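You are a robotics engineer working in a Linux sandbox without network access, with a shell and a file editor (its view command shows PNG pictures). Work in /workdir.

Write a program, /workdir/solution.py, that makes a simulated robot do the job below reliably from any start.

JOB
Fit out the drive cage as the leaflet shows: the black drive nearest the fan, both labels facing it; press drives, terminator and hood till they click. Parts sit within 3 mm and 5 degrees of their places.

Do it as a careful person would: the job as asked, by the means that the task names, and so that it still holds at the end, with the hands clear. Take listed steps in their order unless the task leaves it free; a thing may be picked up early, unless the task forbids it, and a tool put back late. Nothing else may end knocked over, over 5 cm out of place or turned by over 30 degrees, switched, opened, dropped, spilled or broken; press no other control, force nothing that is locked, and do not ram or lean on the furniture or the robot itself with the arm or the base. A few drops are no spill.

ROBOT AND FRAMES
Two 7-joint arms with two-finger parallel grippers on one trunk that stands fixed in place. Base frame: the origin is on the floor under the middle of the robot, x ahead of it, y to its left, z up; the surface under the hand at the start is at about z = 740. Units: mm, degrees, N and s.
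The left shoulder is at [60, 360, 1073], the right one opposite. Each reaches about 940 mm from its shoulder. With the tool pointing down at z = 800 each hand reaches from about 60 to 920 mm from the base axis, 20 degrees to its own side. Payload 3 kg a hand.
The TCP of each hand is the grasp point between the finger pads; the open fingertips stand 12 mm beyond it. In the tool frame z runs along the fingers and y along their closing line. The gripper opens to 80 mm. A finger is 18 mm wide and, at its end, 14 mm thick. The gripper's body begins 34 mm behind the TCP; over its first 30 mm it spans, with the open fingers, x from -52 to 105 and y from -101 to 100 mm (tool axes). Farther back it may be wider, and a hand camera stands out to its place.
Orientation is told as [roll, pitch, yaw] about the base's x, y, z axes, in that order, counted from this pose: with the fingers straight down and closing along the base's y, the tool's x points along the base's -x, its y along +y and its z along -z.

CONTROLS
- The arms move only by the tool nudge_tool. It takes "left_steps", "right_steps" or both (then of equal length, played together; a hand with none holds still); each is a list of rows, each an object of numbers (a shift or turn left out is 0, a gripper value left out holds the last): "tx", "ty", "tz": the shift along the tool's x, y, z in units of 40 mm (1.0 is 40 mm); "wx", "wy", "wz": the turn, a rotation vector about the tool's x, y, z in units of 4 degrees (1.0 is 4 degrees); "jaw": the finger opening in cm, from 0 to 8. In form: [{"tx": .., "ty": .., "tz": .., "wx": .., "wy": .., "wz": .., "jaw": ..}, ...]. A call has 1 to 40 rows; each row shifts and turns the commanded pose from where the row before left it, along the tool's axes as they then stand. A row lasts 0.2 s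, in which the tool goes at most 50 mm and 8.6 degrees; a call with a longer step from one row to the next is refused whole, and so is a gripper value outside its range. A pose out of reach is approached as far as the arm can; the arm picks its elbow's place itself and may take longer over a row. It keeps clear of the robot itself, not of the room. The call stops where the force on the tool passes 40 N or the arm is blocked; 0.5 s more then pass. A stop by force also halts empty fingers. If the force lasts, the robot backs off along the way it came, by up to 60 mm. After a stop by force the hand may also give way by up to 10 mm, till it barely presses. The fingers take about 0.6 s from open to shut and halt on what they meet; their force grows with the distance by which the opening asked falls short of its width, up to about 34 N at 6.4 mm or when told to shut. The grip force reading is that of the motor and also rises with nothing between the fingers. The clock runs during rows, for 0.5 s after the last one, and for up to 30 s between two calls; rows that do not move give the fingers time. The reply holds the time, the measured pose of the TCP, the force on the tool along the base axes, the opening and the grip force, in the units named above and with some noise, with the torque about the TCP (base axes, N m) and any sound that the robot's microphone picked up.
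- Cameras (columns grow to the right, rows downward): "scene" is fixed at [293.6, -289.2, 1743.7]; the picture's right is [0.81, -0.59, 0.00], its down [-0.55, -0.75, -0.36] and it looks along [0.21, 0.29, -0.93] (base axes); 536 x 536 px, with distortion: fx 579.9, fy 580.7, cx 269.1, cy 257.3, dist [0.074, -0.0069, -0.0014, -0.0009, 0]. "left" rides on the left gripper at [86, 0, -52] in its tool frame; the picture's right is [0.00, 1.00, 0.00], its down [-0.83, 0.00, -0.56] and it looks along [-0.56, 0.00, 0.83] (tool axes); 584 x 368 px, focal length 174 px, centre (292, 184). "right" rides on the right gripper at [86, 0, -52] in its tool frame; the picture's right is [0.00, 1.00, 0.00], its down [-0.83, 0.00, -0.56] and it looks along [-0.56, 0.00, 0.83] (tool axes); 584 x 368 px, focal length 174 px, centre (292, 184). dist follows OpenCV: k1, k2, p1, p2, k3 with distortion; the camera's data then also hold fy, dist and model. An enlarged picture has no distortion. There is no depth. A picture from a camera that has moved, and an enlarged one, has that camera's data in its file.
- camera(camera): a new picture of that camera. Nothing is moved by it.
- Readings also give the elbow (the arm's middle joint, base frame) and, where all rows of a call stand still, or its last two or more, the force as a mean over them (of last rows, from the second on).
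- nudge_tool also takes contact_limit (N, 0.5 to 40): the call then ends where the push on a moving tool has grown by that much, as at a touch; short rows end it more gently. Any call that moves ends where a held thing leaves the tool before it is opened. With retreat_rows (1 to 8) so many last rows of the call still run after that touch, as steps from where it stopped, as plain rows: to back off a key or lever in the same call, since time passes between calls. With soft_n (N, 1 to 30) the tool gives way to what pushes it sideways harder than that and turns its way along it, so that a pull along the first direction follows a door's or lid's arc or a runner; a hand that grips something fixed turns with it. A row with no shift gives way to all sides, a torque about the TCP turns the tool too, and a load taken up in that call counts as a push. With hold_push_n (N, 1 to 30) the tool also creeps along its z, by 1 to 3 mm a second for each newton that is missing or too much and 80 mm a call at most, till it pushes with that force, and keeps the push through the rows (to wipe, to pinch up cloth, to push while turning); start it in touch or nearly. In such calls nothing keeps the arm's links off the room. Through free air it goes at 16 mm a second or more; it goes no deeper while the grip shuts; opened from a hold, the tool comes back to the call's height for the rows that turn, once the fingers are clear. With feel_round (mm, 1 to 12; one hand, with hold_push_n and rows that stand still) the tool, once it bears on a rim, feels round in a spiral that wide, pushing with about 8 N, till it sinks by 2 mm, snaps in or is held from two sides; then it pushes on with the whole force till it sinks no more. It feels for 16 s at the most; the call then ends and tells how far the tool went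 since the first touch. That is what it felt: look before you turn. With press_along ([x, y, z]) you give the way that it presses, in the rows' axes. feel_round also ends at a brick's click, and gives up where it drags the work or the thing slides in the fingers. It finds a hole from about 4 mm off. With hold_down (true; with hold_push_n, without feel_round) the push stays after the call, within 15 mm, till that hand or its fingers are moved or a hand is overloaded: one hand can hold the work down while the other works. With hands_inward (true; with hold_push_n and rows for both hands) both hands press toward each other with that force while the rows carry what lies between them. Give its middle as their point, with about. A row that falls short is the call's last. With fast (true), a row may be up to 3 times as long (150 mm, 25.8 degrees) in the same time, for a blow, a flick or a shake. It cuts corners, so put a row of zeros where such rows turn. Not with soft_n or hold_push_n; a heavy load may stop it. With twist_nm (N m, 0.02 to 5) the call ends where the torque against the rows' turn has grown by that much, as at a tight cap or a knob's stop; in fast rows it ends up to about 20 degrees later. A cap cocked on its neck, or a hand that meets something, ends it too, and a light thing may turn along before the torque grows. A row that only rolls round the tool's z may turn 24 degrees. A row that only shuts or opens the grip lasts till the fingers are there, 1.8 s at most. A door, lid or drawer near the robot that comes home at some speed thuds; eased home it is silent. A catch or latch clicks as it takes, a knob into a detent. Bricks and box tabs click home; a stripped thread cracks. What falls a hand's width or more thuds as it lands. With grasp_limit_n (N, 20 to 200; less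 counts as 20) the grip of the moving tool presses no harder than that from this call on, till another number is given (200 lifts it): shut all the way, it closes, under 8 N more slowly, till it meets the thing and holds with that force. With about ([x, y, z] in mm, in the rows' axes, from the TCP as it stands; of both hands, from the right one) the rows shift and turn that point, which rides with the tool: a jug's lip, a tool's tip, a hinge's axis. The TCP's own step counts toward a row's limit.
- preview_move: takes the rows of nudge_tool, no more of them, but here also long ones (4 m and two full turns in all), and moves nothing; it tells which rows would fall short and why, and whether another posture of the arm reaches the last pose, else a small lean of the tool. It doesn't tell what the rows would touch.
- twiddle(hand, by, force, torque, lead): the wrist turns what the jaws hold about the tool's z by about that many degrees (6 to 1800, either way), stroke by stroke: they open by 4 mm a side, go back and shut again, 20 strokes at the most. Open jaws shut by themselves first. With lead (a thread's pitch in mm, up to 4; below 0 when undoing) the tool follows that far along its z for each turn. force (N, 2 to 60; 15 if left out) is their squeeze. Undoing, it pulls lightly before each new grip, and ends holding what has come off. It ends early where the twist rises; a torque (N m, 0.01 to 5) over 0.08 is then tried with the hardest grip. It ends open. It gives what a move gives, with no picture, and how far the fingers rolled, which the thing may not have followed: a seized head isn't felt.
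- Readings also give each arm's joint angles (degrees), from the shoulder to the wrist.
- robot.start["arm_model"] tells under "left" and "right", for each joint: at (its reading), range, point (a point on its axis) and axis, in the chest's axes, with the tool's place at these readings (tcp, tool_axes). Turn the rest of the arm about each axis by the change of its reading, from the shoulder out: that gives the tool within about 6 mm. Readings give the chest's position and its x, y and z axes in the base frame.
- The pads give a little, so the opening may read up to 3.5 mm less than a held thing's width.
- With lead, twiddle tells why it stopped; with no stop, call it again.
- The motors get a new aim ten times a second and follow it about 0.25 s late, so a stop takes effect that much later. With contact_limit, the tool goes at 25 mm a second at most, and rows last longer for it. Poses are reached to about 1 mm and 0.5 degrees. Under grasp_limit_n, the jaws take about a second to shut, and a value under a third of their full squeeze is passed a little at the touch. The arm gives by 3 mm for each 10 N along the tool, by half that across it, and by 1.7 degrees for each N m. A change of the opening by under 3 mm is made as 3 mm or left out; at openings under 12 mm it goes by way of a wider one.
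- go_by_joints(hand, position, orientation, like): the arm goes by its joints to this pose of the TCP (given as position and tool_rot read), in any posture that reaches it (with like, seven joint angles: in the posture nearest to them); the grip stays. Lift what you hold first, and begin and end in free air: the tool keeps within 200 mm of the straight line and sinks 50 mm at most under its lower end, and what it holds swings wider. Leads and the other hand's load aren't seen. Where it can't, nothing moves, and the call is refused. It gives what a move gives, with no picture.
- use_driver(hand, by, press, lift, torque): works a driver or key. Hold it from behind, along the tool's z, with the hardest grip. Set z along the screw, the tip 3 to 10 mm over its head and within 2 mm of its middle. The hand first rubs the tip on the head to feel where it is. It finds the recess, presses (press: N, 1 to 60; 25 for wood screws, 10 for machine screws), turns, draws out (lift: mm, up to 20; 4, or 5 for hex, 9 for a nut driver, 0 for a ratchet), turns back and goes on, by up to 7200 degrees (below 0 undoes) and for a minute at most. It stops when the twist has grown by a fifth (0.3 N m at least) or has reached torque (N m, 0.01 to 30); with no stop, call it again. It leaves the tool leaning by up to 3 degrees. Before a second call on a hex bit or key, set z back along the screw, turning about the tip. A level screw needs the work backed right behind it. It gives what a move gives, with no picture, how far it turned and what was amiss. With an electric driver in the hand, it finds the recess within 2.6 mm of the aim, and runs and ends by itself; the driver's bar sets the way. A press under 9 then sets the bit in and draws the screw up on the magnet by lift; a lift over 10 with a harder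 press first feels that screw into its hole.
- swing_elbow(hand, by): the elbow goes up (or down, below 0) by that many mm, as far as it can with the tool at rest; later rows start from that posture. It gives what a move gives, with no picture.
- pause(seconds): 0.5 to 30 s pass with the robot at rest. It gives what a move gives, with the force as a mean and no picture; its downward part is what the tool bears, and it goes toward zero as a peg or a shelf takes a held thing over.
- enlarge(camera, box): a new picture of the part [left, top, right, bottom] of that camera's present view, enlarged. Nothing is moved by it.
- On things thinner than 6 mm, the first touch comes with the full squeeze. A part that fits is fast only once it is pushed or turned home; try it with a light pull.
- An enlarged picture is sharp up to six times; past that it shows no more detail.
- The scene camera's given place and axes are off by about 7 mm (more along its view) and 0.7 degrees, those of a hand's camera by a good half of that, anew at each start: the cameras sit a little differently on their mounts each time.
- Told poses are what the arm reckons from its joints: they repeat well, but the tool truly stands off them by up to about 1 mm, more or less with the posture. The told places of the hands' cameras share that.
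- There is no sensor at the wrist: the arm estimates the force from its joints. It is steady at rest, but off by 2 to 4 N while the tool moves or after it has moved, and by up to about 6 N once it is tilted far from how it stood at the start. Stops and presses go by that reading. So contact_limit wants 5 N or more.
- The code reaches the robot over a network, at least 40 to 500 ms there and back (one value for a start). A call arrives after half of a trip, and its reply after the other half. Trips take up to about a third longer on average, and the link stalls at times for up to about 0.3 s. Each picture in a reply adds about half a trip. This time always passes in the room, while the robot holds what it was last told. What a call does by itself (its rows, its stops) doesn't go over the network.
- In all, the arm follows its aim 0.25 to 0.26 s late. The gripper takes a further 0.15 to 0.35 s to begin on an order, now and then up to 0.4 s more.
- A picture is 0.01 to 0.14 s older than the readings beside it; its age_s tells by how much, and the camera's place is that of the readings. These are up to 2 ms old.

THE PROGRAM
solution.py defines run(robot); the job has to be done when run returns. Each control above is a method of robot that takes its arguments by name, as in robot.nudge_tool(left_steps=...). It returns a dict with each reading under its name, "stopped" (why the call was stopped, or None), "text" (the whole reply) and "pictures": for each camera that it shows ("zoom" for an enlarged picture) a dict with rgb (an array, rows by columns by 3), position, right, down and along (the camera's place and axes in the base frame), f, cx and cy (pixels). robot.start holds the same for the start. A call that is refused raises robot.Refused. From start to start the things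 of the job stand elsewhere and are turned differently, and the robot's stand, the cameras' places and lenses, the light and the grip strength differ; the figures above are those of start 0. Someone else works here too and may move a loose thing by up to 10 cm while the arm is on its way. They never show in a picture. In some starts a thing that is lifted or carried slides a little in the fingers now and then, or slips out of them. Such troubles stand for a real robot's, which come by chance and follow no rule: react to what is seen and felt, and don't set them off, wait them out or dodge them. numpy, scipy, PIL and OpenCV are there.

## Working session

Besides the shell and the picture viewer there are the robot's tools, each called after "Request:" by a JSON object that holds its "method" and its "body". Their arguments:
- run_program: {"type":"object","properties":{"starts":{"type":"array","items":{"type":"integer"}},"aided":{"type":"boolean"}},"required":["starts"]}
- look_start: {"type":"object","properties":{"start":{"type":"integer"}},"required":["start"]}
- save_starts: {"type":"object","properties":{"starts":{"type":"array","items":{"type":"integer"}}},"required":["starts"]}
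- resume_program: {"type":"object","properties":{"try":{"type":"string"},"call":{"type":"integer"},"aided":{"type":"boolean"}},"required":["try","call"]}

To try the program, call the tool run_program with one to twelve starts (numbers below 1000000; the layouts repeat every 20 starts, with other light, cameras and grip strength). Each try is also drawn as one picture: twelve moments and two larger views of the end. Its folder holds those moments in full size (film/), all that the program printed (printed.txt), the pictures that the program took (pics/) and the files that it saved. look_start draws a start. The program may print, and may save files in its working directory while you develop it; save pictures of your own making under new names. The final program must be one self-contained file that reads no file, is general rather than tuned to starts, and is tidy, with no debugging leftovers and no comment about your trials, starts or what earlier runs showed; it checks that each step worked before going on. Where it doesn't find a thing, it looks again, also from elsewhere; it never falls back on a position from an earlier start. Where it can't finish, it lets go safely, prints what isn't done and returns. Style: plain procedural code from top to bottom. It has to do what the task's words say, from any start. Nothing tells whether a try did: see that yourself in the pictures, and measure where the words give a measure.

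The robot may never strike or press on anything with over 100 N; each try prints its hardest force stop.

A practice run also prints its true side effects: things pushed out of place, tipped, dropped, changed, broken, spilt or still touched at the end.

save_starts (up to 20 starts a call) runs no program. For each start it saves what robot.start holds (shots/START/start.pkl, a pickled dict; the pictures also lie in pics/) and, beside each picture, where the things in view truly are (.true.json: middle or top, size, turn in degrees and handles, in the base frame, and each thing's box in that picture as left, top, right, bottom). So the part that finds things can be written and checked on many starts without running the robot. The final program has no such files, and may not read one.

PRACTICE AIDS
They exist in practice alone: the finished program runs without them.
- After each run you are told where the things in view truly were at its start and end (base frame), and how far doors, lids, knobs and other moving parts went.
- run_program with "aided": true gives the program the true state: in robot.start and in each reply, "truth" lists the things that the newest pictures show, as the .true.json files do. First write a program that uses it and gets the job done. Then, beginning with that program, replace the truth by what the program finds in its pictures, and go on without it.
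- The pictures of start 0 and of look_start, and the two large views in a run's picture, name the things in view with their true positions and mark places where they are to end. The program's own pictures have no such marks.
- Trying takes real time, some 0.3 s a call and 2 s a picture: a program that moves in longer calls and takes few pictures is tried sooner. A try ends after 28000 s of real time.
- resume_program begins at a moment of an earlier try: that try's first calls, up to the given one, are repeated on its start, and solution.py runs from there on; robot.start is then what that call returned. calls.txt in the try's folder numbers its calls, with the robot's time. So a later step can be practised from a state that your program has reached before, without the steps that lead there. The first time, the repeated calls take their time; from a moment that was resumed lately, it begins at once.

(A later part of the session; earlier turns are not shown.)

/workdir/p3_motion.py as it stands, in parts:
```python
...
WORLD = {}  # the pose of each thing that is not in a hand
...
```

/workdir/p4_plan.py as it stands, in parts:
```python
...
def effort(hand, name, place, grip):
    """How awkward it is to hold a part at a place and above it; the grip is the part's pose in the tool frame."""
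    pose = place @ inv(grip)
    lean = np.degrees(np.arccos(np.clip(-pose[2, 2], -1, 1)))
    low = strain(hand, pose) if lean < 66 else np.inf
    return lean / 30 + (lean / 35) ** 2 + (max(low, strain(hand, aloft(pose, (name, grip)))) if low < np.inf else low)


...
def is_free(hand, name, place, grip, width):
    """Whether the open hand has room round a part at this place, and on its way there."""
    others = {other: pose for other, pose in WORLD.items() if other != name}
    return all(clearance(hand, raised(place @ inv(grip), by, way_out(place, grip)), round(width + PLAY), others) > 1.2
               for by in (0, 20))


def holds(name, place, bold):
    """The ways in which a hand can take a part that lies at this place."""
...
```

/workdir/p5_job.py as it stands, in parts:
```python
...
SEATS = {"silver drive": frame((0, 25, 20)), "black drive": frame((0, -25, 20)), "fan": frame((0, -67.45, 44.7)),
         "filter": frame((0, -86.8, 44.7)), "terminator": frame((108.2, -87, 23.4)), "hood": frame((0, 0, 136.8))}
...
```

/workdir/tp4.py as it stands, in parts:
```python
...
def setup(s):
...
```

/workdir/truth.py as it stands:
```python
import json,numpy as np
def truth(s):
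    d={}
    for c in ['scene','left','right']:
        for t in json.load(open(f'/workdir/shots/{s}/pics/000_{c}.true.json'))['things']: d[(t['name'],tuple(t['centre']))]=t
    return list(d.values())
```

```bash
cd /workdir && cat p4*.py
```

```text
# -------------------------------------------------------------------------------------------- looking

SURE = .5  # the share of its edges that has to show for a thing to count as seen


def look(hand, points=None):
    """A picture from the hand's camera, enlarged to these points."""
    arm = ARMS[hand]
    zoom, middle = 1, arm["size"] / 2
    if points is not None:
        lens = dict(pose=tool(hand) @ arm["camera"] @ arm["mount"], f=arm["lens"]["f"],
                    centre=np.array([arm["lens"]["cx"], arm["lens"]["cy"]]))
        pixels = np.clip(project(lens, points), 0, arm["size"])
        zoom = np.clip((arm["size"] / (np.ptp(pixels, axis=0) + 16)).min(), 1, 5)
        middle = (pixels.min(0) + pixels.max(0)) / 2
    if zoom < 1.1:
        shot = call("camera", camera=hand)["pictures"][hand]
    else:
        half = arm["size"] / zoom / 2
        middle = np.clip(middle, half, arm["size"] - half)
        shot = call("enlarge", camera=hand, box=np.r_[middle - half, middle + half].tolist())["pictures"]["zoom"]
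    fingers = solid(finger_blocks(max(NOW[hand + "_width"], 0), 2))
    return prepare(shot, camera_pose(shot) @ arm["mount"], [(fingers, tool(hand))])


def scene_without(*names):
    """The shapes and poses of all other things, those in the hands too."""
    held = {arm["held"]: tool(hand) @ arm["grip"] for hand, arm in ARMS.items() if arm["held"]}
    return [(shape_of(name), pose) for name, pose in {**WORLD, **held}.items() if name not in names]


def riders(base):
    return [name for name in WORLD if BASE.get(name) == base]


def shift_base(base, pose):
    """Note a new pose of the cage or a holder; the parts on it go along."""
    for name in riders(base):
        WORLD[name] = standing(pose) @ inv(standing(WORLD[base])) @ WORLD[name]
    WORLD[base] = pose


def viewpoint(hand, target, span, yaw=0, pitch=0):
    """A tool pose above all things with the target `span` from the camera, clear of the fingers in the picture."""
    x, y, _ = target - ARMS[hand]["shoulder"]
    pose = frame(angles=(0, pitch, np.degrees(np.arctan2(y, x)) + yaw)) @ DOWN
    pose = frame(target - carry(pose, ARMS[hand]["camera"][:3, 3] + span * np.array([-.35, 0, .94]))) @ pose
    pose[1, 3] = max(pose[1, 3], NOW["wall"] + 150)
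    return within_reach(hand, aloft(pose, load_of(hand)), 690)


def best_match(shape, guesses, picture, scene, spread):
    fits = [fit(shape, guess, [picture], scene, spread) for guess in guesses]
    return max(fits, key=lambda result: result[1], default=(None, 0))


def refine(name, guess, picture, spreads, axes=None):
    """Fit a thing within ever wider doubts; a wider one counts only if it explains the picture clearly better."""
    fits = [fit(shape_of(name), guess, [picture], scene_without(name), spread, axes) for spread in spreads]
    return fits[np.argmax([share - .05 * rank for rank, (_, share) in enumerate(fits)])]


def cuts(name, pose):
    """How many edge points have to cut into the table or another thing if a part lies at about this pose."""
    shape, counts = shape_of(name), []
    near = [(other, place) for other, place in scene_without(name)
            if distance(other, carry(inv(place) @ pose, shape["points"][::5])).min() < 15]
    if any(other is shape and np.linalg.norm(carry(place - pose, middle_of(shape))) < 14 for other, place in near):
        return len(shape["points"])
    for shift in ((0, 0, 3), (2, 0, 3), (-2, 0, 3), (0, 2, 3), (0, -2, 3)):
        moved = frame(shift) @ pose
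        counts.append((carry(moved, shape["points"])[:, 2] < TABLE - 3).sum())
        for other, place in near:
            counts[-1] += (distance(other, carry(inv(place) @ moved, shape["points"])) < -.3).sum()
            counts[-1] += (distance(shape, carry(inv(moved) @ place, other["points"])) < -.3).sum()
        if counts[-1] < 4:
            break
    return min(counts)


def in_view(name, pose, picture):
    """Whether other things hide less than half of a part."""
    shown, whole = (edges_in(picture, shape_of(name), pose, scene)[4].sum() for scene in (scene_without(name), []))
    return shown > whole / 2


def discover(hand, base, around, load):
    """Find the cage or a holder, with this load of parts, round a spot, from one standpoint after another."""
    shape = joined([(SHAPES[base], np.eye(4))] + [(shape_of(name), place) for name, place in load.items()])
    for shift, yaw in (((0, 0), 0), ((-40, 120), -25), ((-40, -120), 25), ((80, 0), 0)):
        spot = np.r_[np.add(around[:2], shift), TABLE]
        travel(hand, viewpoint(hand, spot, 480, yaw), 80)
        scene, picture = scene_without(*WORLD), look(hand)
        pose, share = best_match(shape, search(shape, TABLE, picture, spot, 280, 6), picture, scene, (5, 5, 5, .6, .6, 2))
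        if share > SURE - .1:
            pose, share = fit(shape, pose, [look(hand, carry(pose, shape["points"]))], scene, (3, 3, 3, .6, .6, 1))
            if share > SURE:
                return standing(pose)
    raise Trouble(f"the {base} was not found")


def base_stands(hand, base, picture):
    """Whether the cage or holder is where it was; if not, it is searched for."""
    pose, share = fit(SHAPES[base], standing(WORLD[base]), [picture], scene_without(base), (2.5, 2.5, .4, .15, .15, 1))
    if 0 < share < SURE - .05:
        load = {name: inv(WORLD[base]) @ WORLD[name] for name in riders(base)}
        pose = discover(hand, base, WORLD[base][:3, 3], load)
    shift_base(base, pose)
    return share >= SURE - .05


def part_stands(hand, name):
    """Whether a part is about where it was; if not, it is searched for."""
    before = WORLD[name]
    picture = look(hand, outline(name, before))
    axes = frame(outline(name, before).mean(0))
    seen, share = refine(name, before, picture, [(2, 2, .05, .05, .05, 2), (4, 4, 2, 3, 3, 3)], axes)
    if share < SURE:
        seek(name)
        return False
    WORLD[name] = seen
    return gap_between(name, before, seen) < 8


def gap_between(name, first, second):
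    return np.linalg.norm(outline(name, first) - outline(name, second), axis=1).max()


def calibrate(hand):
    """Find how the camera sits on the hand: seen from several sides, the cage has to stay in one place."""
    cage, views = WORLD["cage"], []
    for yaw, pitch in ((0, 15), (-55, 0), (-35, -30), (0, 0), (35, -30), (55, 0)):
        travel(hand, viewpoint(hand, carry(cage, (10, -20, 90)), 270, yaw, pitch))
        picture = look(hand, carry(cage, SHAPES["cage"]["points"]))
        seen, share = fit(SHAPES["cage"], cage, [picture], scene_without("cage"), (6, 6, 6, 1.5, 1.5, 1.5))
        if share > SURE:
            views.append((picture, seen))
    if len(views) < 4:
        raise Trouble("the cage did not show from enough sides")
    marks = SHAPES["cage"]["points"][::150]

    def misses(x):
        place = cage @ twist(x[6:])
        pixels = [project(picture, carry(seen, marks))
                  - project(dict(picture, pose=picture["pose"] @ twist(x[:6])), carry(place, marks))
                  for picture, seen in views]
        return np.r_[np.ravel(pixels) / 1.5, x[:6] / (4, 4, 6, .6, .6, .6), x[8:11] / (.1, .03, .03)]

    result = least_squares(misses, np.zeros(12), loss="soft_l1")
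    NOW["residual"] = np.sqrt((result.fun[:-9].reshape(len(views), -1) ** 2).mean(1))
    if NOW["residual"].max() > 1.3:
        raise Trouble("the views of the cage do not agree")
    ARMS[hand]["mount"] = ARMS[hand]["mount"] @ twist(result.x[:6])
    WORLD["cage"] = standing(cage @ twist(result.x[6:]))


def take_stock(hand, holder, around):
    """Find a holder and its parts."""
    stock = STOCK[holder]
    WORLD[holder] = discover(hand, holder, around, {name: place for name, place in stock.items() if name != "hood"})
    for name, place in stock.items():
        WORLD[name], BASE[name] = WORLD[holder] @ place, holder
    travel(hand, viewpoint(hand, carry(WORLD[holder], (0, 0, 70)), 340))
    picture = look(hand, np.concatenate([outline(name, WORLD[name]) for name in (holder, *stock)]))
    for name in stock:
        seen, share = fit(shape_of(name), WORLD[name], [picture], scene_without(name), (2, 2, .05, .05, .05, 2))
        if share < SURE - .08:
            seek(name)
            BASE[name] = holder
        else:
            WORLD[name] = seen


def ranked(name, guesses, pictures, doubt):
    """The fitted guesses with their ratings, best first; a mostly hidden pose or one inside other things rates low."""
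    shape, scene, results = shape_of(name), scene_without(name), []
    spread = np.repeat((1, 150 / np.linalg.norm(shape["high"] - shape["low"])), 3) * doubt
    for guess in guesses:
        pose, share = fit(shape, guess, pictures, scene, spread)
        shown = np.mean([edges_in(picture, shape, pose, scene)[4].sum() for picture in pictures]) / len(shape["points"])
        results.append((pose, share * min(shown / .06, 1) - min(cuts(name, pose), 60) / 300))
    return sorted(results, key=lambda result: -result[1])


def resting(name, angles, picture, around, count):
    """Likely poses of a part that rests on the table or a plate, turned by these angles from upright."""
    rest = frame(angles=angles) @ frame(-middle_of(shape_of(name)))
    shape = joined([(shape_of(name), rest)])
    poses = (pose @ rest for pose in search(shape, TABLE + 6 - shape["low"][2], picture, around, 200, 12 * count))
    return list(itertools.islice((pose for pose in poses if cuts(name, pose) < 4 and in_view(name, pose, picture)), count))


def view(target, half, span, yaw, pitch):
    """A picture of the room round a target, from the hand on its side."""
    hand = "left" if target[1] > WORLD["cage"][1, 3] else "right"
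    travel(hand, viewpoint(hand, target, span, yaw, pitch), 80)
    return look(hand, target + np.multiply(half, list(itertools.product((-1, 1), repeat=3))))


def inspect(name, pose):
    """Look closely, from three sides, at where a part seems to lie; tells whether it does, and notes its pose."""
    shape, box = shape_of(name), outline(name, pose)
    pictures = [view(box.mean(0), np.ptp(box, axis=0) / 2 + 10, 250, *side) for side in ((0, 20), (-75, -5), (75, -5))]
    pose = ranked(name, [pose] + locate(shape, pictures, scene_without(name), box.mean(0), 50, 2), pictures, 4)[0][0]
    flips = [frame(middle_of(shape), angles) @ frame(-middle_of(shape)) for angles in np.r_[[(0, 0, 0)], 180 * np.eye(3)]]
    pose, rating = ranked(name, [pose @ flip for flip in flips], pictures, 2.5)[0]
    if rating > SURE - .08:
        WORLD[name], BASE[name] = pose, None
    return rating > SURE - .08


def seek(name, hints=()):
    """Search for a part round its last place, or round the first of the hinted poses, from more and more sides."""
    hints, pictures, tried = [*hints, WORLD[name]], [], []
    spot = np.r_[hints[0][:2, 3], TABLE + 30]
    for standpoints in ([(0, 0, 0)], [(0, -65, 0), (0, 65, 0)], [(200, 0, 10), (-200, 0, 10), (0, 0, 35)]):
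        for aside, yaw, pitch in standpoints:
            pictures.append(view(spot + (0, aside, 0), (200, 200, 30), 400, yaw, pitch))
        guesses = hints + resting(name, (0, 0, 0), pictures[-1], spot, 8)
        if len(pictures) > 1:
            guesses += locate(shape_of(name), pictures, scene_without(name), spot, 400, 5)
            for angles in ((90, 0, 0), (-90, 0, 0), (0, 90, 0), (0, -90, 0)):
                guesses += resting(name, angles, pictures[-3], spot, 2)
        for pose, rating in ranked(name, guesses, pictures, 4.5)[:len(standpoints)]:
            middle = outline(name, pose).mean(0)
            if rating > (.3 if len(pictures) > 1 else SURE) and all(np.linalg.norm(middle - old) > 12 for old in tried):
                if inspect(name, pose):
                    return
                tried.append(middle)
    raise Trouble(f"the {name} was not found")


# ------------------------------------------------------------------------------------------- planning

# The ways to take each kind of part: the yaw of the hand, the width between the pads, the breadth of the faces that
# they press, the middle of these faces' top, how far below that the fingertips may reach, and a penalty.
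HANDLES = {
    "rail": [(90, 4, 26.8, (-2, 0, 146), 17, 0), (0, 26.8, 4, (-2, 0, 146), 17, 2)],
    "silver drive": [(0, 26, 90, (0, 0, 147), 18, 0)],
    "black drive": [(0, 26, 90, (0, 0, 147), 18, 0)],
    "fan": [(90, 29.4, 10.9, (0, 0, 102), 19, 0)],
    "filter": [(90, 29.6, 5.7, (0, 0, 102), 19, 0)],
    "terminator": [(0, 47.4, 15, (0, 0, 30), 22, 0), (90, 16, 47, (0, 0, 30), 22, 0)],
    "hood": [(0, 11.7, 58, (0, 0, 54), 17, 0), (90, 56.7, 11.7, (0, 0, 54), 17, 1)],
}
# Further ways for a part that has fallen. These, and a hand that leans far or stands off centre, are called bold.
BOLD_HANDLES = {
    "rail": [(0, 33, 8, (0, 0, z), 25, 0) for z in (127, 90, 45)]
    + [(90, 4, 20, (-2, 0, z), depth, penalty) for z, depth, penalty in ((146, 9, 2), (146, 5, 4), (42, 25, 1))],
    "silver drive": [(0, 26, 90, (0, 0, 95), 18, 0)],
    "black drive": [(0, 26, 90, (0, 0, 95), 18, 0)],
}
LEDGES = {"fan": [frame((55, y, 9.6)) for y in (-13, -75)],  # where the rail holder can keep a part for the other hand
          "terminator": [frame((x, -50.3, 33.4), (0, 0, yaw)) for x in (52, 66) for yaw in (90, -90)]}
PLAY = 12  # how much wider than a part the fingers stand beside it


def strain(hand, pose):
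    """How awkward a pose is for the arm; infinite where the arm cannot take it."""
    span, (roll, bend, turn) = posture(hand, pose)[2:]
    x, y, _ = pose[:3, 3] - ARMS[hand]["shoulder"]
    upright = 45 - ARMS[hand]["side"] * (stance(hand, pose)[5] - np.degrees(np.arctan2(y, x)))
    spare = 164 - max(abs(upright), abs(upright + wrap(turn + 45 - upright)))
    apart = ARMS[hand]["side"] * (pose - parking(OTHER[hand]))[1, 3]
    if span > 706 or span < 300 or spare < 14 or apart < 260 or roll > 95 or bend < 8:
        return np.inf
    return (max(span - 660, 0) / 30) ** 2 + (max(45 - spare, 0) / 20) ** 2 + (max(roll - bend, 0) / 25) ** 2


def effort(hand, name, place, grip):
    """How awkward it is to hold a part at a place and above it; the grip is the part's pose in the tool frame."""
    pose = place @ inv(grip)
    lean = np.degrees(np.arccos(np.clip(-pose[2, 2], -1, 1)))
    low = strain(hand, pose) if lean < 66 else np.inf
    return lean / 30 + (lean / 35) ** 2 + (max(low, strain(hand, aloft(pose, (name, grip)))) if low < np.inf else low)


def way_out(place, grip):
    """The direction in which the fingers leave a part: along it if it about stands, else as steeply as they can."""
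    closing = (place @ inv(grip))[:3, 1]
    return place[:3, 2] * np.sign(place[2, 2]) if abs(place[2, 2]) > .75 else unit((0, 0, 1) - closing * closing[2])


def is_free(hand, name, place, grip, width):
    """Whether the open hand has room round a part at this place, and on its way there."""
    others = {other: pose for other, pose in WORLD.items() if other != name}
    return all(clearance(hand, raised(place @ inv(grip), by, way_out(place, grip)), round(width + PLAY), others) > 1.2
               for by in (0, 20))


def holds(name, place, bold):
    """The ways in which a hand can take a part that lies at this place."""
    handles = HANDLES[kind(name)] + BOLD_HANDLES.get(kind(name), []) * bold
    pitches = range(-180, 180, 5) if bold else range(-40, 16, 5)
    for handle, flip, pitch, hand in itertools.product(handles, (0, 180), pitches, ARMS):
        yaw, width, breadth, top, depth, penalty = handle
        cos, sin = np.cos(np.radians(pitch)), abs(np.sin(np.radians(pitch)))
        site = frame(np.add(top, (0, 0, 12 * cos + 9 * sin - depth)), (0, 0, yaw + flip))
        cost = effort(hand, name, place, inv(site @ frame(angles=(0, pitch, 0)) @ DOWN)) + penalty
        for off in sorted(np.linspace(-1, 1, 31), key=abs)[:31 if bold else 1] if cost < np.inf else ():
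            grip = inv(site @ frame((off * (breadth / 2 + 12 * sin + 9 * abs(cos) - 3.5), 0, 0), (0, pitch, 0)) @ DOWN)
            if (is_free(hand, name, place, grip, width)
                    and distance(gripper(round(width + 2)), carry(grip, shape_of(name)["points"])).min() > 0):
                cost += 3 * off ** 2 if bold else (max(pitch, 0) / 14) ** 2
                yield dict(cost=cost, hand=hand, grip=grip, width=width)
                break


def plans(name, start, goals, bold=False):
    """For each goal to which one hand can bring a part, the easiest way to do so; the easiest goals come first."""
    ways = [dict(way, goal=index, cost=way["cost"] + effort(way["hand"], name, goal, way["grip"]))
            for way in holds(name, start, bold) for index, goal in enumerate(goals)]
    served = set()
    for way in sorted((way for way in ways if way["cost"] < np.inf), key=lambda way: way["cost"]):
        if way["goal"] not in served and is_free(way["hand"], name, goals[way["goal"]], way["grip"], way["width"]):
            served.add(way["goal"])
            yield way


def cost_of(name, start, goal):
    return next(plans(name, start, [goal]), dict(cost=100))["cost"]


def pockets(name):
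    """The free pockets and ledges of the holders that can take a part, each as the holder and a seat on it."""
    own = [(holder, seat @ frame(angles=(0, 0, yaw))) for holder, stock in STOCK.items() for other, seat in stock.items()
           for yaw in (0, 180) if kind(other) == kind(name)]
    spots = own + [("rail holder", seat) for seat in LEDGES.get(name, ())]
    return [(holder, seat) for holder, seat in spots if cuts(name, WORLD[holder] @ seat) < 4]


def clearings(name, rests):
    """Places on the bare table round the holders for a part that is turned from upright by one of these angles."""
    rng, spots = np.random.default_rng(0), []
    low, high = (NOW["back"] - 310, NOW["wall"] + 120, 0), (NOW["back"] - 20, WORLD["rail holder"][1, 3] + 280, 360)
    for (x, y, yaw), angles in zip(rng.uniform(low, high, (400, 3)), itertools.cycle(rests)):
        pose = frame((x, y, 0), (0, 0, yaw)) @ frame(angles=angles) @ frame(-middle_of(shape_of(name)))
        pose = raised(pose, TABLE - outline(name, pose)[:, 2].min())
        points = carry(pose, shape_of(name)["points"][::5])
        if all(distance(shape, carry(inv(place), points)).min() > 30 for shape, place in scene_without(name)):
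            spots.append((None, pose))
    return spots


def route(name, start, goal, stages):
    """The cost and the stops of an easy way to a goal, with at most one stop of each stage, these in their order."""
    best = cost_of(name, start, goal), []
    for bold, stage in [(False, 0)] + [(True, stage) for stage in range(len(stages))] if stages else ():
        if best[0] < 100:
            break
        places = [pose_of(base) @ seat for base, seat in stages[stage]]
        for way in itertools.islice(plans(name, start, places, bold), 6):
            cost, stops = route(name, places[way["goal"]], goal, stages[:stage])
            if way["cost"] + cost < best[0]:
                best = way["cost"] + cost, [stages[stage][way["goal"]], *stops]
    return best
```

```bash
cd /workdir && cat p5*.py; cat hooks.py; cat build.py; cat tp4.py
```

```text
# ------------------------------------------------------------------------------------------------ job

RAIL_SEATS = [frame((x, y, 20), (0, 0, 180 * (x > 0))) for x in (-51.1, 51.1) for y in (-25, 25)]
SEATS = {"silver drive": frame((0, 25, 20)), "black drive": frame((0, -25, 20)), "fan": frame((0, -67.45, 44.7)),
         "filter": frame((0, -86.8, 44.7)), "terminator": frame((108.2, -87, 23.4)), "hood": frame((0, 0, 136.8))}
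RISE = {"rail": 125, "silver drive": 146, "black drive": 146, "fan": 101, "filter": 101, "terminator": 7, "hood": 31}
SIDEWAYS = ("rail", "terminator", "silver drive", "black drive")  # these can be taken again lying on their x side
CLICKS = ("silver drive", "black drive", "terminator", "hood")


def approach(name, base, seat):
    """Bring open fingers to just above a part, in a way that suits its next seat."""
    for _ in range(6):
        ways = (way for bold in (False, True) for way in plans(name, WORLD[name], [pose_of(base) @ seat], bold)
                if base != "cage" or not bold)
        way = next(ways, None)
        if way is None:
            raise Trouble(f"no arm can bring the {name} to its place")
        hand, home, over = way["hand"], BASE[name], hover(name, way, 45)
        travel(hand, over, way["width"] + PLAY)
        if home and not base_stands(hand, home, look(hand, outline(home, WORLD[home]))):
            continue
        if tool(hand)[2, 3] > over[2, 3] + 20 and not part_stands(hand, name):
            continue
        if tool(hand)[2, 3] > over[2, 3] + 20:
            descend(hand, hover(name, way, 45))
        if part_stands(hand, name):
            return way
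    raise Trouble(f"the {name} does not stay in one place")


def hover(name, way, gap):
    """The tool's pose at this distance before it takes a part."""
    return raised(WORLD[name] @ inv(way["grip"]), gap, way_out(WORLD[name], way["grip"]))


def pick(name, base, seat):
    """Take a part and lift it a little; gives the hand."""
    way = approach(name, base, seat)
    hand, grasp, up = way["hand"], hover(name, way, 0), way_out(WORLD[name], way["grip"])
    move(hand, hover(name, way, 26))
    settle(hand, hover(name, way, 26), (0, 0, 0))
    if creep(hand, -26, 8, up):
        raise Trouble(f"the fingers met something beside the {name}")
    offset = untwist(inv(tool(hand)) @ grasp) * (1, 0, 1, 0, 1, 0)
    width = jaws(hand, 0)
    if not max(way["width"] - 4, 2) < width < way["width"] + 2:
        jaws(hand, way["width"] + PLAY)
        raise Trouble(f"the fingers missed the {name}")
    grip = twist(offset) @ way["grip"]
    ARMS[hand].update(held=name, grip=grip, taken=grip, width=width, goal=pose_of(base) @ seat,
                      origin=inv(pose_of(BASE[name])) @ WORLD.pop(name))
    if creep(hand, 45, 15, up):
        creep(hand, (grasp - tool(hand))[:3, 3] @ up, 15, up)
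        release(hand, BASE[name])
        raise Trouble(f"the {name} does not come free")
    return hand


def measure(hand, base, seat):
    """Find the held part and the thing that is to take it in one picture; tells whether that thing has stayed."""
    arm = ARMS[hand]
    name, part = arm["held"], tool(hand) @ arm["taken"]
    mouth = outline(name, WORLD[base] @ seat if base else part)
    picture = look(hand, np.r_[outline(name, part), mouth + (25, 25, 0), mouth - (25, 25, 0)])
    axes = frame(tool(hand)[:3, 3], (0, 0, heading(tool(hand))))
    spreads = [(.8, 1.2, .5, .3, .5, .5), (.8, 1.2, 8, .3, .5, .5), (3, 1.2, 6, .3, 4, .5)]
    seen, share = refine(name, part, picture, spreads, axes)
    if share < SURE - .05:
        raise Trouble(f"the {name} does not show in the hand")
    arm["grip"] = inv(tool(hand)) @ seen
    if gap_between(name, seen, part) > 4:
        arm["taken"] = arm["grip"]
    return not base or base_stands(hand, base, picture)


def align(hand, base, seat):
    """Bring the held part to just above the mouth of its seat."""
    arm = ARMS[hand]
    name, over = arm["held"], raised(seat, RISE[kind(arm["held"])] + 6)
    for _ in range(6):
        if not measure(hand, base, seat):
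            travel(hand, pose_of(base) @ over @ inv(arm["grip"]))
            continue
        goal = pose_of(base) @ over @ inv(arm["grip"])
        if posture(hand, goal)[2] > 712:
            raise Trouble(f"the {name}'s place is out of reach")
        miss = np.linalg.norm(((goal - tool(hand)) @ arm["grip"])[:3, 3])
        if tool(hand)[2, 3] > goal[2, 3] + 4:
            descend(hand, goal)
        elif np.abs(untwist(inv(goal) @ tool(hand))[3:]).max() > .6 or miss > 4:
            move(hand, goal)
        settle(hand, goal, arm["grip"][:3, 3])
        if miss < 3:
            return
    raise Trouble(f"the {name} could not be lined up")


def height_left(hand, base, seat):
    return (tool(hand) @ ARMS[hand]["grip"] - pose_of(base) @ seat)[2, 3]


def sink(hand, base, seat):
    """Lower the held part as far as it goes; once it is in the mouth, a light catch gets another push."""
    for limit in (7, 8, 11):
        touched = creep(hand, -height_left(hand, base, seat) - 9, limit)
        if not touched or not 7 < height_left(hand, base, seat) < RISE[kind(ARMS[hand]["held"])] - 22:
            break
    return height_left(hand, base, seat) if touched else np.inf


def press(hand, clicks, rest):
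    """Press the held part straight down, harder and harder, and ease off again; tells whether it has clicked."""
    for force in (13, 18, 22, 26, 29, 32, 34, 34, 34):
        if NOW["clicks"] == clicks:
            bear(hand, rest + (0, 0, force))
    if NOW["clicks"] > clicks:
        CLICKED.add(ARMS[hand]["held"])
    for force in (18, 4, 2):
        bear(hand, rest + (0, 0, force))
    return NOW["clicks"] > clicks


def insert(hand, base, seat):
    """Put the held part into its seat, trying again a little aside where it catches."""
    arm, clicks = ARMS[hand], NOW["clicks"]
    name = arm["held"]
    latches = name in CLICKS and base == "cage"
    travel(hand, pose_of(base) @ seat @ inv(arm["grip"]))
    for offset in ((0, 0), (0, 0), (1, 0), (-1, 0), (0, 1), (0, -1)):
        align(hand, base, seat @ frame((*offset, 0)))
        top, rest = arm["aim"], np.array(NOW[hand + "_force"])
        height = sink(hand, base, seat)
        if height < 9 and press(hand, clicks, rest) if latches else height < 3.5:
            if not base:
                bear(hand, rest + (0, 0, 1.5))
            return
        if creep(hand, top[2, 3] - arm["aim"][2, 3], 14) and latches and height_left(hand, base, seat) < 2:
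            CLICKED.add(name)
            return
    raise Trouble(f"the {name} does not go home")


def release(hand, base):
    arm = ARMS[hand]
    name, arm["held"] = arm["held"], None
    WORLD[name], BASE[name] = tool(hand) @ arm["grip"], base
    jaws(hand, arm["width"] + PLAY)
    move(hand, raised(arm["aim"], 45), 10)


def seated(hand, name, seat):
    """Whether a part that has been let go is seen in its seat, from here or from a second standpoint."""
    for yaw in (None, -30, 30):
        top = outline(name, WORLD["cage"] @ seat)[1::2]
        if yaw is not None:
            travel(hand, viewpoint(hand, top.mean(0), 200, yaw))
        picture = look(hand, np.r_[top + (30, 30, 10), top - (30, 30, 40)])
        if base_stands(hand, "cage", picture):
            place = WORLD["cage"] @ seat
            seen, share = refine(name, place, picture, [(.5, .5, .7, .2, .2, .7), (1.5, 1.5, 5, 1, 1, 2)])
            if share > SURE - .05 and gap_between(name, seen, place) < 3:
                WORLD[name] = standing(WORLD["cage"]) @ seat
                return True
    return False


def put_back(hand):
    """Return the held part to where it was taken from, or at least set it down there."""
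    arm = ARMS[hand]
    base = "cage" if arm["held"] in CLICKED else BASE[arm["held"]]
    if arm["held"] not in CLICKED:
        try:
            insert(hand, base, arm["origin"])
        except Trouble:
            if not arm["held"]:
                return
            travel(hand, pose_of(base) @ arm["origin"] @ inv(arm["grip"]))
            creep(hand, -height_left(hand, base, arm["origin"]) - 25, 7)
    release(hand, base)


def recover():
    """Empty the hands, and find a part that has slipped out."""
    for hand, arm in ARMS.items():
        if arm["held"]:
            put_back(hand)
        if arm["lost"]:
            (name, pose), arm["lost"] = arm["lost"], None
            seek(name, [standing(pose, TABLE - shape_of(name)["low"][2]), arm["goal"]])


def transfer(name, base, seat):
    hand = pick(name, base, seat)
    insert(hand, base, seat)
    release(hand, base)
    return hand


def next_stop(name, goal):
    """Where to set a part down on its way to a goal: in a pocket, standing on the table, or first lying on it."""
    cost, stops = route(name, WORLD[name], goal, [pockets(name)])
    if cost >= 100:
        stands = [] if "drive" in name else clearings(name, [(0, 0, 0)])
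        beds = clearings(name, [(0, 90, 0), (0, -90, 0)] if kind(name) in SIDEWAYS else [(90, 0, 0), (-90, 0, 0)])
        cost, stops = route(name, WORLD[name], goal, [pockets(name), stands, beds])
    if cost >= 100:
        raise Trouble(f"no arm can bring the {name} to its place")
    return stops[0] if stops else None


def install(name, seat):
    if name in CLICKED:
        return
    if name == "hood":
        seat = min((seat, seat @ frame(angles=(0, 0, 180))), key=lambda s: cost_of(name, WORLD[name], WORLD["cage"] @ s))
    for _ in range(4):
        stop = next_stop(name, WORLD["cage"] @ seat)
        if stop is None:
            break
        transfer(name, *stop)
    hand = transfer(name, "cage", seat)
    if not seated(hand, name, seat):
        if name not in CLICKS:
            raise Trouble(f"the {name} does not sit in its place")
        print(f"the {name} has clicked, but it does not show clearly in its place")


def survey(hand, holder):
    """Find the cage, calibrate the hand's camera on it, and find the holder on that side."""
    WORLD["cage"] = discover(hand, "cage", (650, 0), {})
    calibrate(hand)
    take_stock(hand, holder, WORLD["cage"][:2, 3] + (-20, 280 * ARMS[hand]["side"]))
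    if hand == "right":
        NOW["wall"] = WORLD[holder][1, 3] - 340
    else:
        NOW["back"] = np.mean([WORLD[holder][0, 3] for holder in STOCK]) + 200  # the leaflet leans back from this x


def persist(step, *arguments):
    """Do a step; after a trouble, start it afresh with empty hands."""
    for _ in range(3):
        try:
            return step(*arguments)
        except Trouble as trouble:
            print(f"{trouble}; trying again")
        recover()
    return step(*arguments)


def run(robot):
    wake(robot)
    rails = [f"rail {i}" for i in (1, 2, 3, 4)]
    to_do = rails + list(SEATS)
    try:
        for hand, arm in ARMS.items():
            move(hand, raised(arm["aim"], max(parking(hand)[2, 3] - arm["aim"][2, 3], 0)))
        persist(survey, "right", "drive holder")
        persist(survey, "left", "rail holder")
        costs = np.array([[cost_of(name, WORLD[name], WORLD["cage"] @ seat) for seat in RAIL_SEATS] for name in rails])
        seats = {rails[i]: RAIL_SEATS[j] for i, j in zip(*linear_sum_assignment((costs + 1) ** 2))} | SEATS
        while to_do:
            persist(install, to_do[0], seats[to_do[0]])
            to_do.pop(0)
    except Trouble as trouble:
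        print(f"Giving up: {trouble}.")
    try:
        for hand in ARMS:
            if ARMS[hand]["held"]:
                put_back(hand)
        for hand in ARMS:
            park(hand)
    except Trouble as trouble:
        print(f"The hands could not be cleared: {trouble}.")
    print(f"Not done: {', '.join(to_do)}." if to_do else "The cage is fitted out.")
def _snap(tag):
    pickle.dump(copy.deepcopy(dict(ARMS=ARMS, WORLD=WORLD, BASE=BASE, CLICKED=CLICKED, clicks=NOW["clicks"])), open(f"state_{DBG['calls']}.pkl", "wb")); return tag
def _sag(h): return "sag", round(posture(h, tool(h))[0][2] - NOW[h + "_elbow"][2]), np.array(NOW[h + "_joint angles"]).round().astype(int).tolist()
_trace("best_match", None, lambda r, shape, g, *a, **k: (_name(shape), len(g), None if r[0] is None else _st(r[0]), round(float(r[1]), 2)), 1)
_trace("calibrate", lambda h: h, lambda r, h: (untwist(ARMS[h]["mount"]), _st(WORLD["cage"]), NOW.get("residual")))
_trace("take_stock", lambda h, n, a: n)
_trace("discover", lambda h, n, *a: n)
_trace("seek", lambda h, n, *a: n, lambda r, h, n, *a: _st(WORLD[n]))
_trace("straighten", None, lambda r, h: _sag(h)) if 0 else None
_trace("put_back", lambda h: h)
_trace("install", lambda n, *a: _snap("=========== " + n))
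_trace("pick", None, lambda h, n, *a: (h, "w", NOW[h + "_width"], "F", NOW[h + "_force"], _st(inv(ARMS[h]["grip"]) @ DOWN), *_sag(h)))
_trace("align", None, lambda r, h, b, s: (untwist(inv(WORLD[b] @ s) @ tool(h) @ ARMS[h]["grip"]), *_sag(h)))
_trace("insert", None, lambda r, h, b, s: untwist(inv(WORLD[b] @ s) @ tool(h) @ ARMS[h]["grip"]))
_trace("press", None, lambda r, h, *a: (untwist(inv(WORLD["cage"] @ SEATS[ARMS[h]["held"]]) @ tool(h) @ ARMS[h]["grip"]), NOW[h + "_force"]))
_trace("bear", None, lambda r, h, f: (np.round(NOW[h + "_force"] - f, 1), round(f[2]), untwist(inv(WORLD["cage"] @ SEATS[ARMS[h]["held"]]) @ tool(h) @ ARMS[h]["grip"])))
_trace("seated", None, lambda r, *a: r)
_trace("sink", None, lambda r, *a: round(r, 1))
# ---- practice drops: /workdir/DROPS holds a python expression -> set of names, given rng
if os.path.exists("/workdir/DROPS"):
    _follow, _insert, _wake = follow, insert, wake
    def wake(robot):
        _wake(robot)
        DBG["rng"] = rng = np.random.default_rng(int(abs(hash(tuple(np.round(robot.start["pictures"]["left"]["position"], 2)))) % 2**31))
        DBG["drops"] = set(eval(open("/workdir/DROPS").read(), dict(globals(), rng=rng))); L("DROPS", DBG["drops"])
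    def insert(hand, base, seat):
        if ARMS[hand]["held"] in DBG.get("drops", ()):
            DBG["drops"].remove(ARMS[hand]["held"]); DBG["frac"] = DBG["rng"].uniform(.2, 1.15)
        return _insert(hand, base, seat)
    def follow(hand, poses, jaw=None, **o):
        if DBG.get("frac") and ARMS[hand]["held"]:
            k = min(int(DBG.pop("frac") * len(poses)), len(poses)); L("DROP at row", k, "of", len(poses))
            poses = (list(poses) + [poses[-1]] * 4)[:k + 4]; arm = ARMS[hand]
            for first in range(0, len(poses), 40):
                batch = poses[first:first + 40]
                rows = [dict(zip(("tx", "ty", "tz", "wx", "wy", "wz"), (untwist(inv(a) @ b) / (40, 40, 40, 4, 4, 4)).tolist())) for a, b in zip([arm["aim"]] + batch, batch)]
                if first <= k - 1 < first + 40: rows[k - 1 - first]["jaw"] = min(arm["width"] / 10 + .8, 8)
                call("nudge_tool", **{hand + "_steps": rows}); arm["aim"] = batch[-1]
            return _follow(hand, [arm["aim"]], 0)
        return _follow(hand, poses, jaw, **o)
if os.path.exists("/workdir/COLLECT"):
    def persist(step, *a):
        try: return step(*a)
        except Trouble as e:
            for hand, arm in ARMS.items():
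                if arm["held"]: put_back(hand)
                if arm["lost"]:
                    (name, pose), arm["lost"] = arm["lost"], None
                    _snap(""); first = DBG["n"] + 1; spot = np.r_[pose[:2, 3], TABLE]; world = dict(WORLD)
                    for yaw, pitch, span in ((0, 0, 400), (-50, -10, 380), (50, -10, 380), (0, 20, 380)):
                        travel(hand, viewpoint(hand, spot, span, yaw, pitch), 80)
                        look(hand, spot + np.array(list(itertools.product((-150, 150), (-150, 150), (0, 100)))))
                    DBG["fits"].append(dict(who="lost", name=name, guess=pose, pose=pose, share=0, pics=list(range(first, DBG["n"] + 1)), scene=[], world=world, goal=arm["goal"], base=dict(BASE), wall=NOW["wall"], hand=hand))
                    WORLD.pop(name); L("LOST", name, _st(pose))
import sys
src=''.join(open(f'/workdir/{f}').read() for f in('p1_shapes.py','p2_vision.py','p3_motion.py','p4_plan.py','p5_job.py'))
open('/workdir/main.py','w').write(src)
open('/workdir/solution.py','w').write(src+(open('/workdir/debug.py').read() if sys.argv[1]=='dev' else ''))
compile(open('/workdir/solution.py').read(),'solution.py','exec')
from main import *
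from truth import truth
import pickle,time
class R: pass
def setup(s):
    r=R();r.start=pickle.load(open(f'/workdir/shots/{s}/start.pkl','rb'));wake(r)
    T={}
    for t in truth(s): T[t['name']]=t
    P=lambda t,z:frame((*t['centre'][:2],z),(0,0,t['yaw']))
    WORLD['cage']=P(T['drive cage'],TABLE)@frame((-25,32,0))
    WORLD['drive holder']=P(T['drive holder'],TABLE)
    WORLD['rail holder']=P(T['rail holder'],TABLE) if 'rail holder' in T else {3:frame((670,290,740),(0,0,-90)),8:frame((601,198,740),(0,0,-99)),12:frame((677,189,740),(0,0,-92))}[s]
    for h,st in STOCK.items():
        for n,p in st.items(): WORLD[n]=WORLD[h]@p;BASE[n]=h
    WORLD['hood']=P(T['cage hood'],749.5)
    if 'fan cassette' in T: WORLD['fan']=P(T['fan cassette'],749.6)
    NOW['wall']=WORLD['drive holder'][1,3]-340;NOW["back"]=(WORLD["drive holder"][0,3]+WORLD["rail holder"][0,3])/2+200
def seats_for():
    rails=[f'rail {i}' for i in(1,2,3,4)]
    costs=np.array([[cost_of(n,WORLD[n],WORLD['cage']@s) for s in RAIL_SEATS] for n in rails])
    return {rails[i]:RAIL_SEATS[j] for i,j in zip(*linear_sum_assignment((costs+1)**2))}|SEATS
if __name__=='__main__':
  import sys
  for s in eval(sys.argv[1]):
    setup(s);out=f'{s:2d} ';t0=time.time()
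    for n,seat in seats_for().items():
        g=WORLD['cage']@seat
        if n=='hood': g=min((g,g@frame(angles=(0,0,180))),key=lambda g:cost_of(n,WORLD[n],g))
        w=next(plans(n,WORLD[n],[g]),None)
        if w is None:
            c,st=route(n,WORLD[n],g,[pockets(n)]);out+=f'via{[(b[0],p[:2,3].round().tolist()) for b,p in st]}{c:4.1f} '
        else: out+=f"{w['hand'][0]}{w['cost']:4.1f} "
        WORLD[n]=g
    print(out,round(time.time()-t0),'s',flush=True)
```

```bash
cd /workdir && sed -n '/- planning/,$p' bak020/p4_plan.py; grep -n "def posture" -A16 bak020/p3_motion.py; grep -n "def clearance" -A20 bak020/p3_motion.py; cat debug.py; cat ed.py; cat lg.py
```

```text
# ------------------------------------------------------------------------------------------- planning

# For each kind of part: the middle of its top, how far below that the fingertips may reach, and the ways to take
# it, each as the yaw of the hand, the width between the pads and a penalty.
HANDLES = {
    "rail": ((-2, 0, 146), 17, ((90, 4, 0), (0, 26.8, 2))),
    "silver drive": ((0, 0, 147), 18, ((0, 26, 0),)),
    "black drive": ((0, 0, 147), 18, ((0, 26, 0),)),
    "fan": ((0, 0, 102), 19, ((90, 29.4, 0),)),
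    "filter": ((0, 0, 102), 19, ((90, 29.6, 0),)),
    "terminator": ((0, 0, 30), 22, ((0, 47.4, 0), (90, 16, 0))),
    "hood": ((0, 0, 54), 17, ((0, 11.7, 0), (90, 56.7, 1))),
}
PLAY = 12  # how much wider than a part the fingers stand beside it


def strain(hand, pose):
    """How awkward a pose is for the arm; infinite where the arm cannot take it."""
    span, turn = posture(hand, pose)[2:]
    spare = 164 - abs(turn + 45)
    apart = ARMS[hand]["side"] * (pose - parking(OTHER[hand]))[1, 3]
    if span > 706 or span < 300 or spare < 14 or apart < 260:
        return np.inf
    return (max(span - 660, 0) / 30) ** 2 + (max(45 - spare, 0) / 20) ** 2


def plan(name, start, goal):
    """The easiest way to bring a part from one pose to another, or None; the grip is its pose in the tool frame."""
    top, depth, ways = HANDLES[kind(name)]
    others = {other: pose for other, pose in WORLD.items() if other != name}
    options = []
    for (yaw, width, penalty), flip, pitch in itertools.product(ways, (0, 180), range(-40, 16, 5)):
        lean = np.radians(abs(pitch))
        at = np.add(top, (0, 0, 12 * np.cos(lean) + 9 * np.sin(lean) - depth))
        grip = inv(frame(at, (0, pitch, yaw + flip)) @ DOWN)
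        poses = [start @ inv(grip), goal @ inv(grip)]
        ends = [(pose, aloft(pose, (name, grip))) for pose in poses]
        for hand in ARMS:
            cost = penalty + abs(pitch) / 15 + (pitch / (12 if pitch > 0 else 25)) ** 2
            cost += sum(max(strain(hand, low), strain(hand, high)) for low, high in ends)
            options.append((dict(cost=cost, hand=hand, grip=grip, width=width), poses))
    for way, poses in sorted(options, key=lambda option: option[0]["cost"]):
        if way["cost"] < np.inf and all(clearance(way["hand"], pose, round(way["width"] + PLAY), others) > 1.2
                                        for pose in poses):
            return way
    return None


def cost_of(name, start, goal):
    return (plan(name, start, goal) or dict(cost=100))["cost"]
51:def posture(hand, pose):
52-    """The arm at this tool pose, elbow up: elbow, wrist, the span from shoulder to wrist and the last joint's angle."""
53-    shoulder, axis = ARMS[hand]["shoulder"], pose[:3, 2]
54-    forearm = unit(pose[:3, 3] - shoulder)
55-    for _ in range(4):
56-        out = unit(forearm - axis * (forearm @ axis))
57-        wrist = pose[:3, 3] - 207 * axis - 88 * out
58-        span, way = np.linalg.norm(wrist - shoulder), unit(wrist - shoulder)
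59-        near, up = (span ** 2 + 326.6 ** 2 - 392.8 ** 2) / (2 * span), unit((0, 0, 1) - way * way[2])
60-        elbow = shoulder + near * way + np.sqrt(max(326.6 ** 2 - near ** 2, 0)) * up
61-        forearm = unit(wrist - elbow - 82 * up)
62-    turn = -ARMS[hand]["side"] * np.degrees(np.arctan2(out @ pose[:3, 1], -out @ pose[:3, 0]))
63-    return elbow, wrist, span, wrap(turn + 45) - 45
64-
65-
66-def within_reach(hand, pose, span=706):
67-    """The pose, drawn level towards the shoulder as far as the arm needs."""
220:def clearance(hand, pose, opening, things):
221-    """The least gap between the hand or forearm at this pose and the table, the wall or the things."""
222-    body = gripper(opening)
223-    elbow, wrist = posture(hand, pose)[:2]
224-    forearm = wrist + np.outer(np.linspace(0, 1, 9), elbow - wrist)
225-    points = carry(pose, body["points"][::3])
226-    gap = (np.minimum(points.min(0), forearm.min(0) - 65)[1:] - (NOW["wall"], TABLE)).min()
227-    for name, place in things.items():
228-        shape = shape_of(name)
229-        gap = min(gap, distance(shape, carry(inv(place), points)).min(),
230-                  distance(shape, carry(inv(place), forearm)).min() - 65,
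231-                  distance(body, carry(inv(pose) @ place, shape["points"][::2])).min())
232-    return gap


# ================================================================== DEBUG HOOKS (dev builds only)
import os, pickle, sys, time, traceback, copy
DBG = dict(n=0, calls=0, log=open("log.txt", "w"), fits=[], t0=time.time(), pics={}, mute=0)
np.set_printoptions(precision=2, suppress=True, linewidth=200)
def L(*a):
    print(f"[{DBG['calls']:3d} {NOW.get('time', 0):5.0f}]", *a, file=DBG["log"], flush=True)
_call, _fit, _look, _run = call, fit, look, run
def call(control, **k):
    try: r = _call(control, **k)
    except Trouble as e:
        DBG["calls"] += 1; L("REFUSED", e); raise
    DBG["calls"] += 1
    if control == "nudge_tool":
        h = "left" if "left_steps" in k else "right"
        extra = {x: r[x] for x in r if not x.startswith(("left", "right", "chest", "head", "stop")) and x not in ("time", "text", "pictures", "truth")}
        st = r["stopped"] or ""
        st = "TOUCH" if "as much as was asked" in st else "!!" + st[:260] if st else ""
        if st or extra or "hold_push_n" in k:
            L("  nudge", h, len(k[h + "_steps"]), k.get("contact_limit", "push%s" % k["hold_push_n"] if "hold_push_n" in k else ""), "F", r[h + "_force"], "w", r[h + "_width"], "z", r[h + "_position"][2], st, extra or "")
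    return r
def look(hand, points=None):
    p = _look(hand, points); DBG["n"] += 1; p["n"] = DBG["n"]
    DBG["pics"][p["n"]] = {k: v for k, v in p.items() if k not in ("slopes", "screen")} | dict(tool=tool(hand), width=NOW[hand + "_width"], hand=hand, truth=NOW.get("truth"), mount=ARMS[hand]["mount"])
    return p
def _name(shape):
    return next((k for k, s in SHAPES.items() if s is shape), "set")
def fit(shape, guess, pictures, scene, spread, axes=None):
    pose, share = _fit(shape, guess, pictures, scene, spread, axes)
    ax = axes if axes is not None else guess @ frame((shape["low"] + shape["high"]) / 2)
    who = sys._getframe(1).f_code.co_name
    if who == 'refine': who = sys._getframe(2).f_code.co_name
    if not DBG["mute"]:
        L(f"  fit#{len(DBG['fits'])} {who} {_name(shape)} pic{pictures[0].get('n')} f={pictures[0]['f']:.0f} share={share:.2f} d=", untwist(inv(ax) @ pose @ inv(guess) @ ax))
        DBG["fits"].append(dict(name=_name(shape), guess=guess, pose=pose, share=share, pics=[p.get("n") for p in pictures], scene=[(_name(s), p) for s, p in scene], spread=spread, axes=axes, who=who))
    return pose, share
def _trace(fname, show=lambda *a, **k: "", after=None, mute=0):
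    f = globals()[fname]
    def g(*a, **k):
        if show is not None: L(fname, show(*a, **k))
        DBG["mute"] += mute
        try: r = f(*a, **k)
        except Trouble as e:
            L("TROUBLE in", fname, e); raise
        finally: DBG["mute"] -= mute
        if after: L(" ", fname, "->", after(r, *a, **k))
        return r
    globals()[fname] = g
def _st(p): return np.r_[p[:3, 3], Rotation.from_matrix(p[:3, :3]).as_euler("xyz", degrees=True)]
exec(open("/workdir/hooks.py").read())
def run(robot):
    try:
        if os.path.exists("/workdir/RESUME"):
            globals()["robot"] = robot; exec(open("/workdir/RESUME").read(), globals())
        else:
            _run(robot)
    except Exception:
        L(traceback.format_exc()); print(traceback.format_exc()[-400:])
    finally:
        for p in DBG["pics"].values(): p["rgb"] = cv2.imencode(".png", p["rgb"])[1]
        pickle.dump(dict(pics=DBG["pics"], fits=DBG["fits"]), open("dbg.pkl", "wb"))
        L("end real", round(time.time() - DBG["t0"]), "clicks", NOW.get("clicks"))
        print("real s", round(time.time() - DBG["t0"]), "pics", DBG["n"], "clicks", NOW.get("clicks"))
def sub(f,a,b):
    s=open(f).read(); assert s.count(a)==1,(f,s.count(a),a[:70]); open(f,'w').write(s.replace(a,b))
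def setdef(f,name,text):
    import re
    s=open(f).read(); m=re.search(r'^def '+name+r'\(.*?(?=\n\n\n|\n\n[^\s]|\Z)',s,re.S|re.M); assert m,name
    open(f,'w').write(s[:m.start()]+text.strip('\n')+s[m.end():]+('\n' if m.end()==len(s) else ''))
"""lg.py run: compact digest of logs"""
import sys,glob,re
for d in sorted(glob.glob(f'/workdir/runs/{sys.argv[1]}*')):
    L=open(d+'/log.txt').read().splitlines();print('##',d.split('/')[-1],L[-1][:60])
    out=[];cur=''
    for l in L:
        m=re.match(r'\[\s*(\d+)\s+(\d+)\]\s+(.*)',l)
        if not m:
            if 'Error' in l: out.append(l)
            continue
        n,t,x=m.groups()
        if '=====' in x: out.append(cur);cur=f"[{n}] {x.split('= ')[-1]}:"
        elif x.startswith('fit#'):
            k=re.match(r'fit#(\d+) (\S+) (.*) pic\d+ f=\d+ share=(\S+)',x)
            if float(k[4])<float(sys.argv[2] if len(sys.argv)>2 else .53): cur+=f" #{k[1]}:{k[2][:4]}:{k[3]}={k[4]}"
        elif x.startswith('pick ->'): cur+=' '+x[10].upper()
        elif x.startswith('sink'): cur+=' sink'+x[7:]
        elif x.startswith('bear'): cur+='p'
        elif x.startswith('press'): cur+=' z'+re.findall(r'-?\d+\.\d*',x)[2]
        elif x.startswith('seated'): cur+=' ok' if 'True' in x else ' NOTSEEN'
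        elif x.startswith(('seek','discover','put_back')) and '->' not in x: cur+=f' <{x}@{n}>'
        elif x.startswith('calibrate ->'): cur+=' cal'+x[x.rindex('array(')+6:-2].replace(' ','')
        elif x.startswith(('TROUBLE in install','TROUBLE in survey','REFUSED')): cur+=f' !{n}[{x[18:110]}]'
        elif '!!' in x: cur+=f" !!{n}[{x[x.index('!!')+2:][:110]}]"
        if "'heard'" in x: cur+=' *'+x[x.index("'heard'")+10:].split("'")[0]
    print('\n'.join(out+[cur]))
```

```bash
cd /workdir && python3 build.py dev && cat > d1.py <<'E'
from tp4 import *
import sys
for s in (0,1,3,5):
    setup(s)
    for n,seat in SEATS.items():
        g=WORLD['cage']@seat
        hs=list(holds(n,WORLD[n],False))
        e=[effort(w['hand'],n,g,w['grip']) for w in hs]
        fr=[is_free(w['hand'],n,g,w['grip'],w['width']) for w,x in zip(hs,e) if x<np.inf]
        print(s,n,len(hs),sum(np.isfinite(e)),sum(fr))
        WORLD[n]=g
E
python3 d1.py
```

```text
0 silver drive 5 0 0
0 black drive 5 0 0
0 fan 21 0 0
0 filter 19 0 0
0 terminator 12 4 0
0 hood 11 1 1
1 silver drive 6 0 0
1 black drive 6 0 0
1 fan 12 11 6
1 filter 20 19 18
1 terminator 18 8 0
1 hood 13 9 9
3 silver drive 7 0 0
3 black drive 7 0 0
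3 fan 7 0 0
3 filter 14 0 0
3 terminator 14 0 0
3 hood 13 0 0
5 silver drive 6 4 4
5 black drive 6 5 5
5 fan 14 5 2
5 filter 20 10 10
5 terminator 17 11 0
5 hood 18 0 0
```

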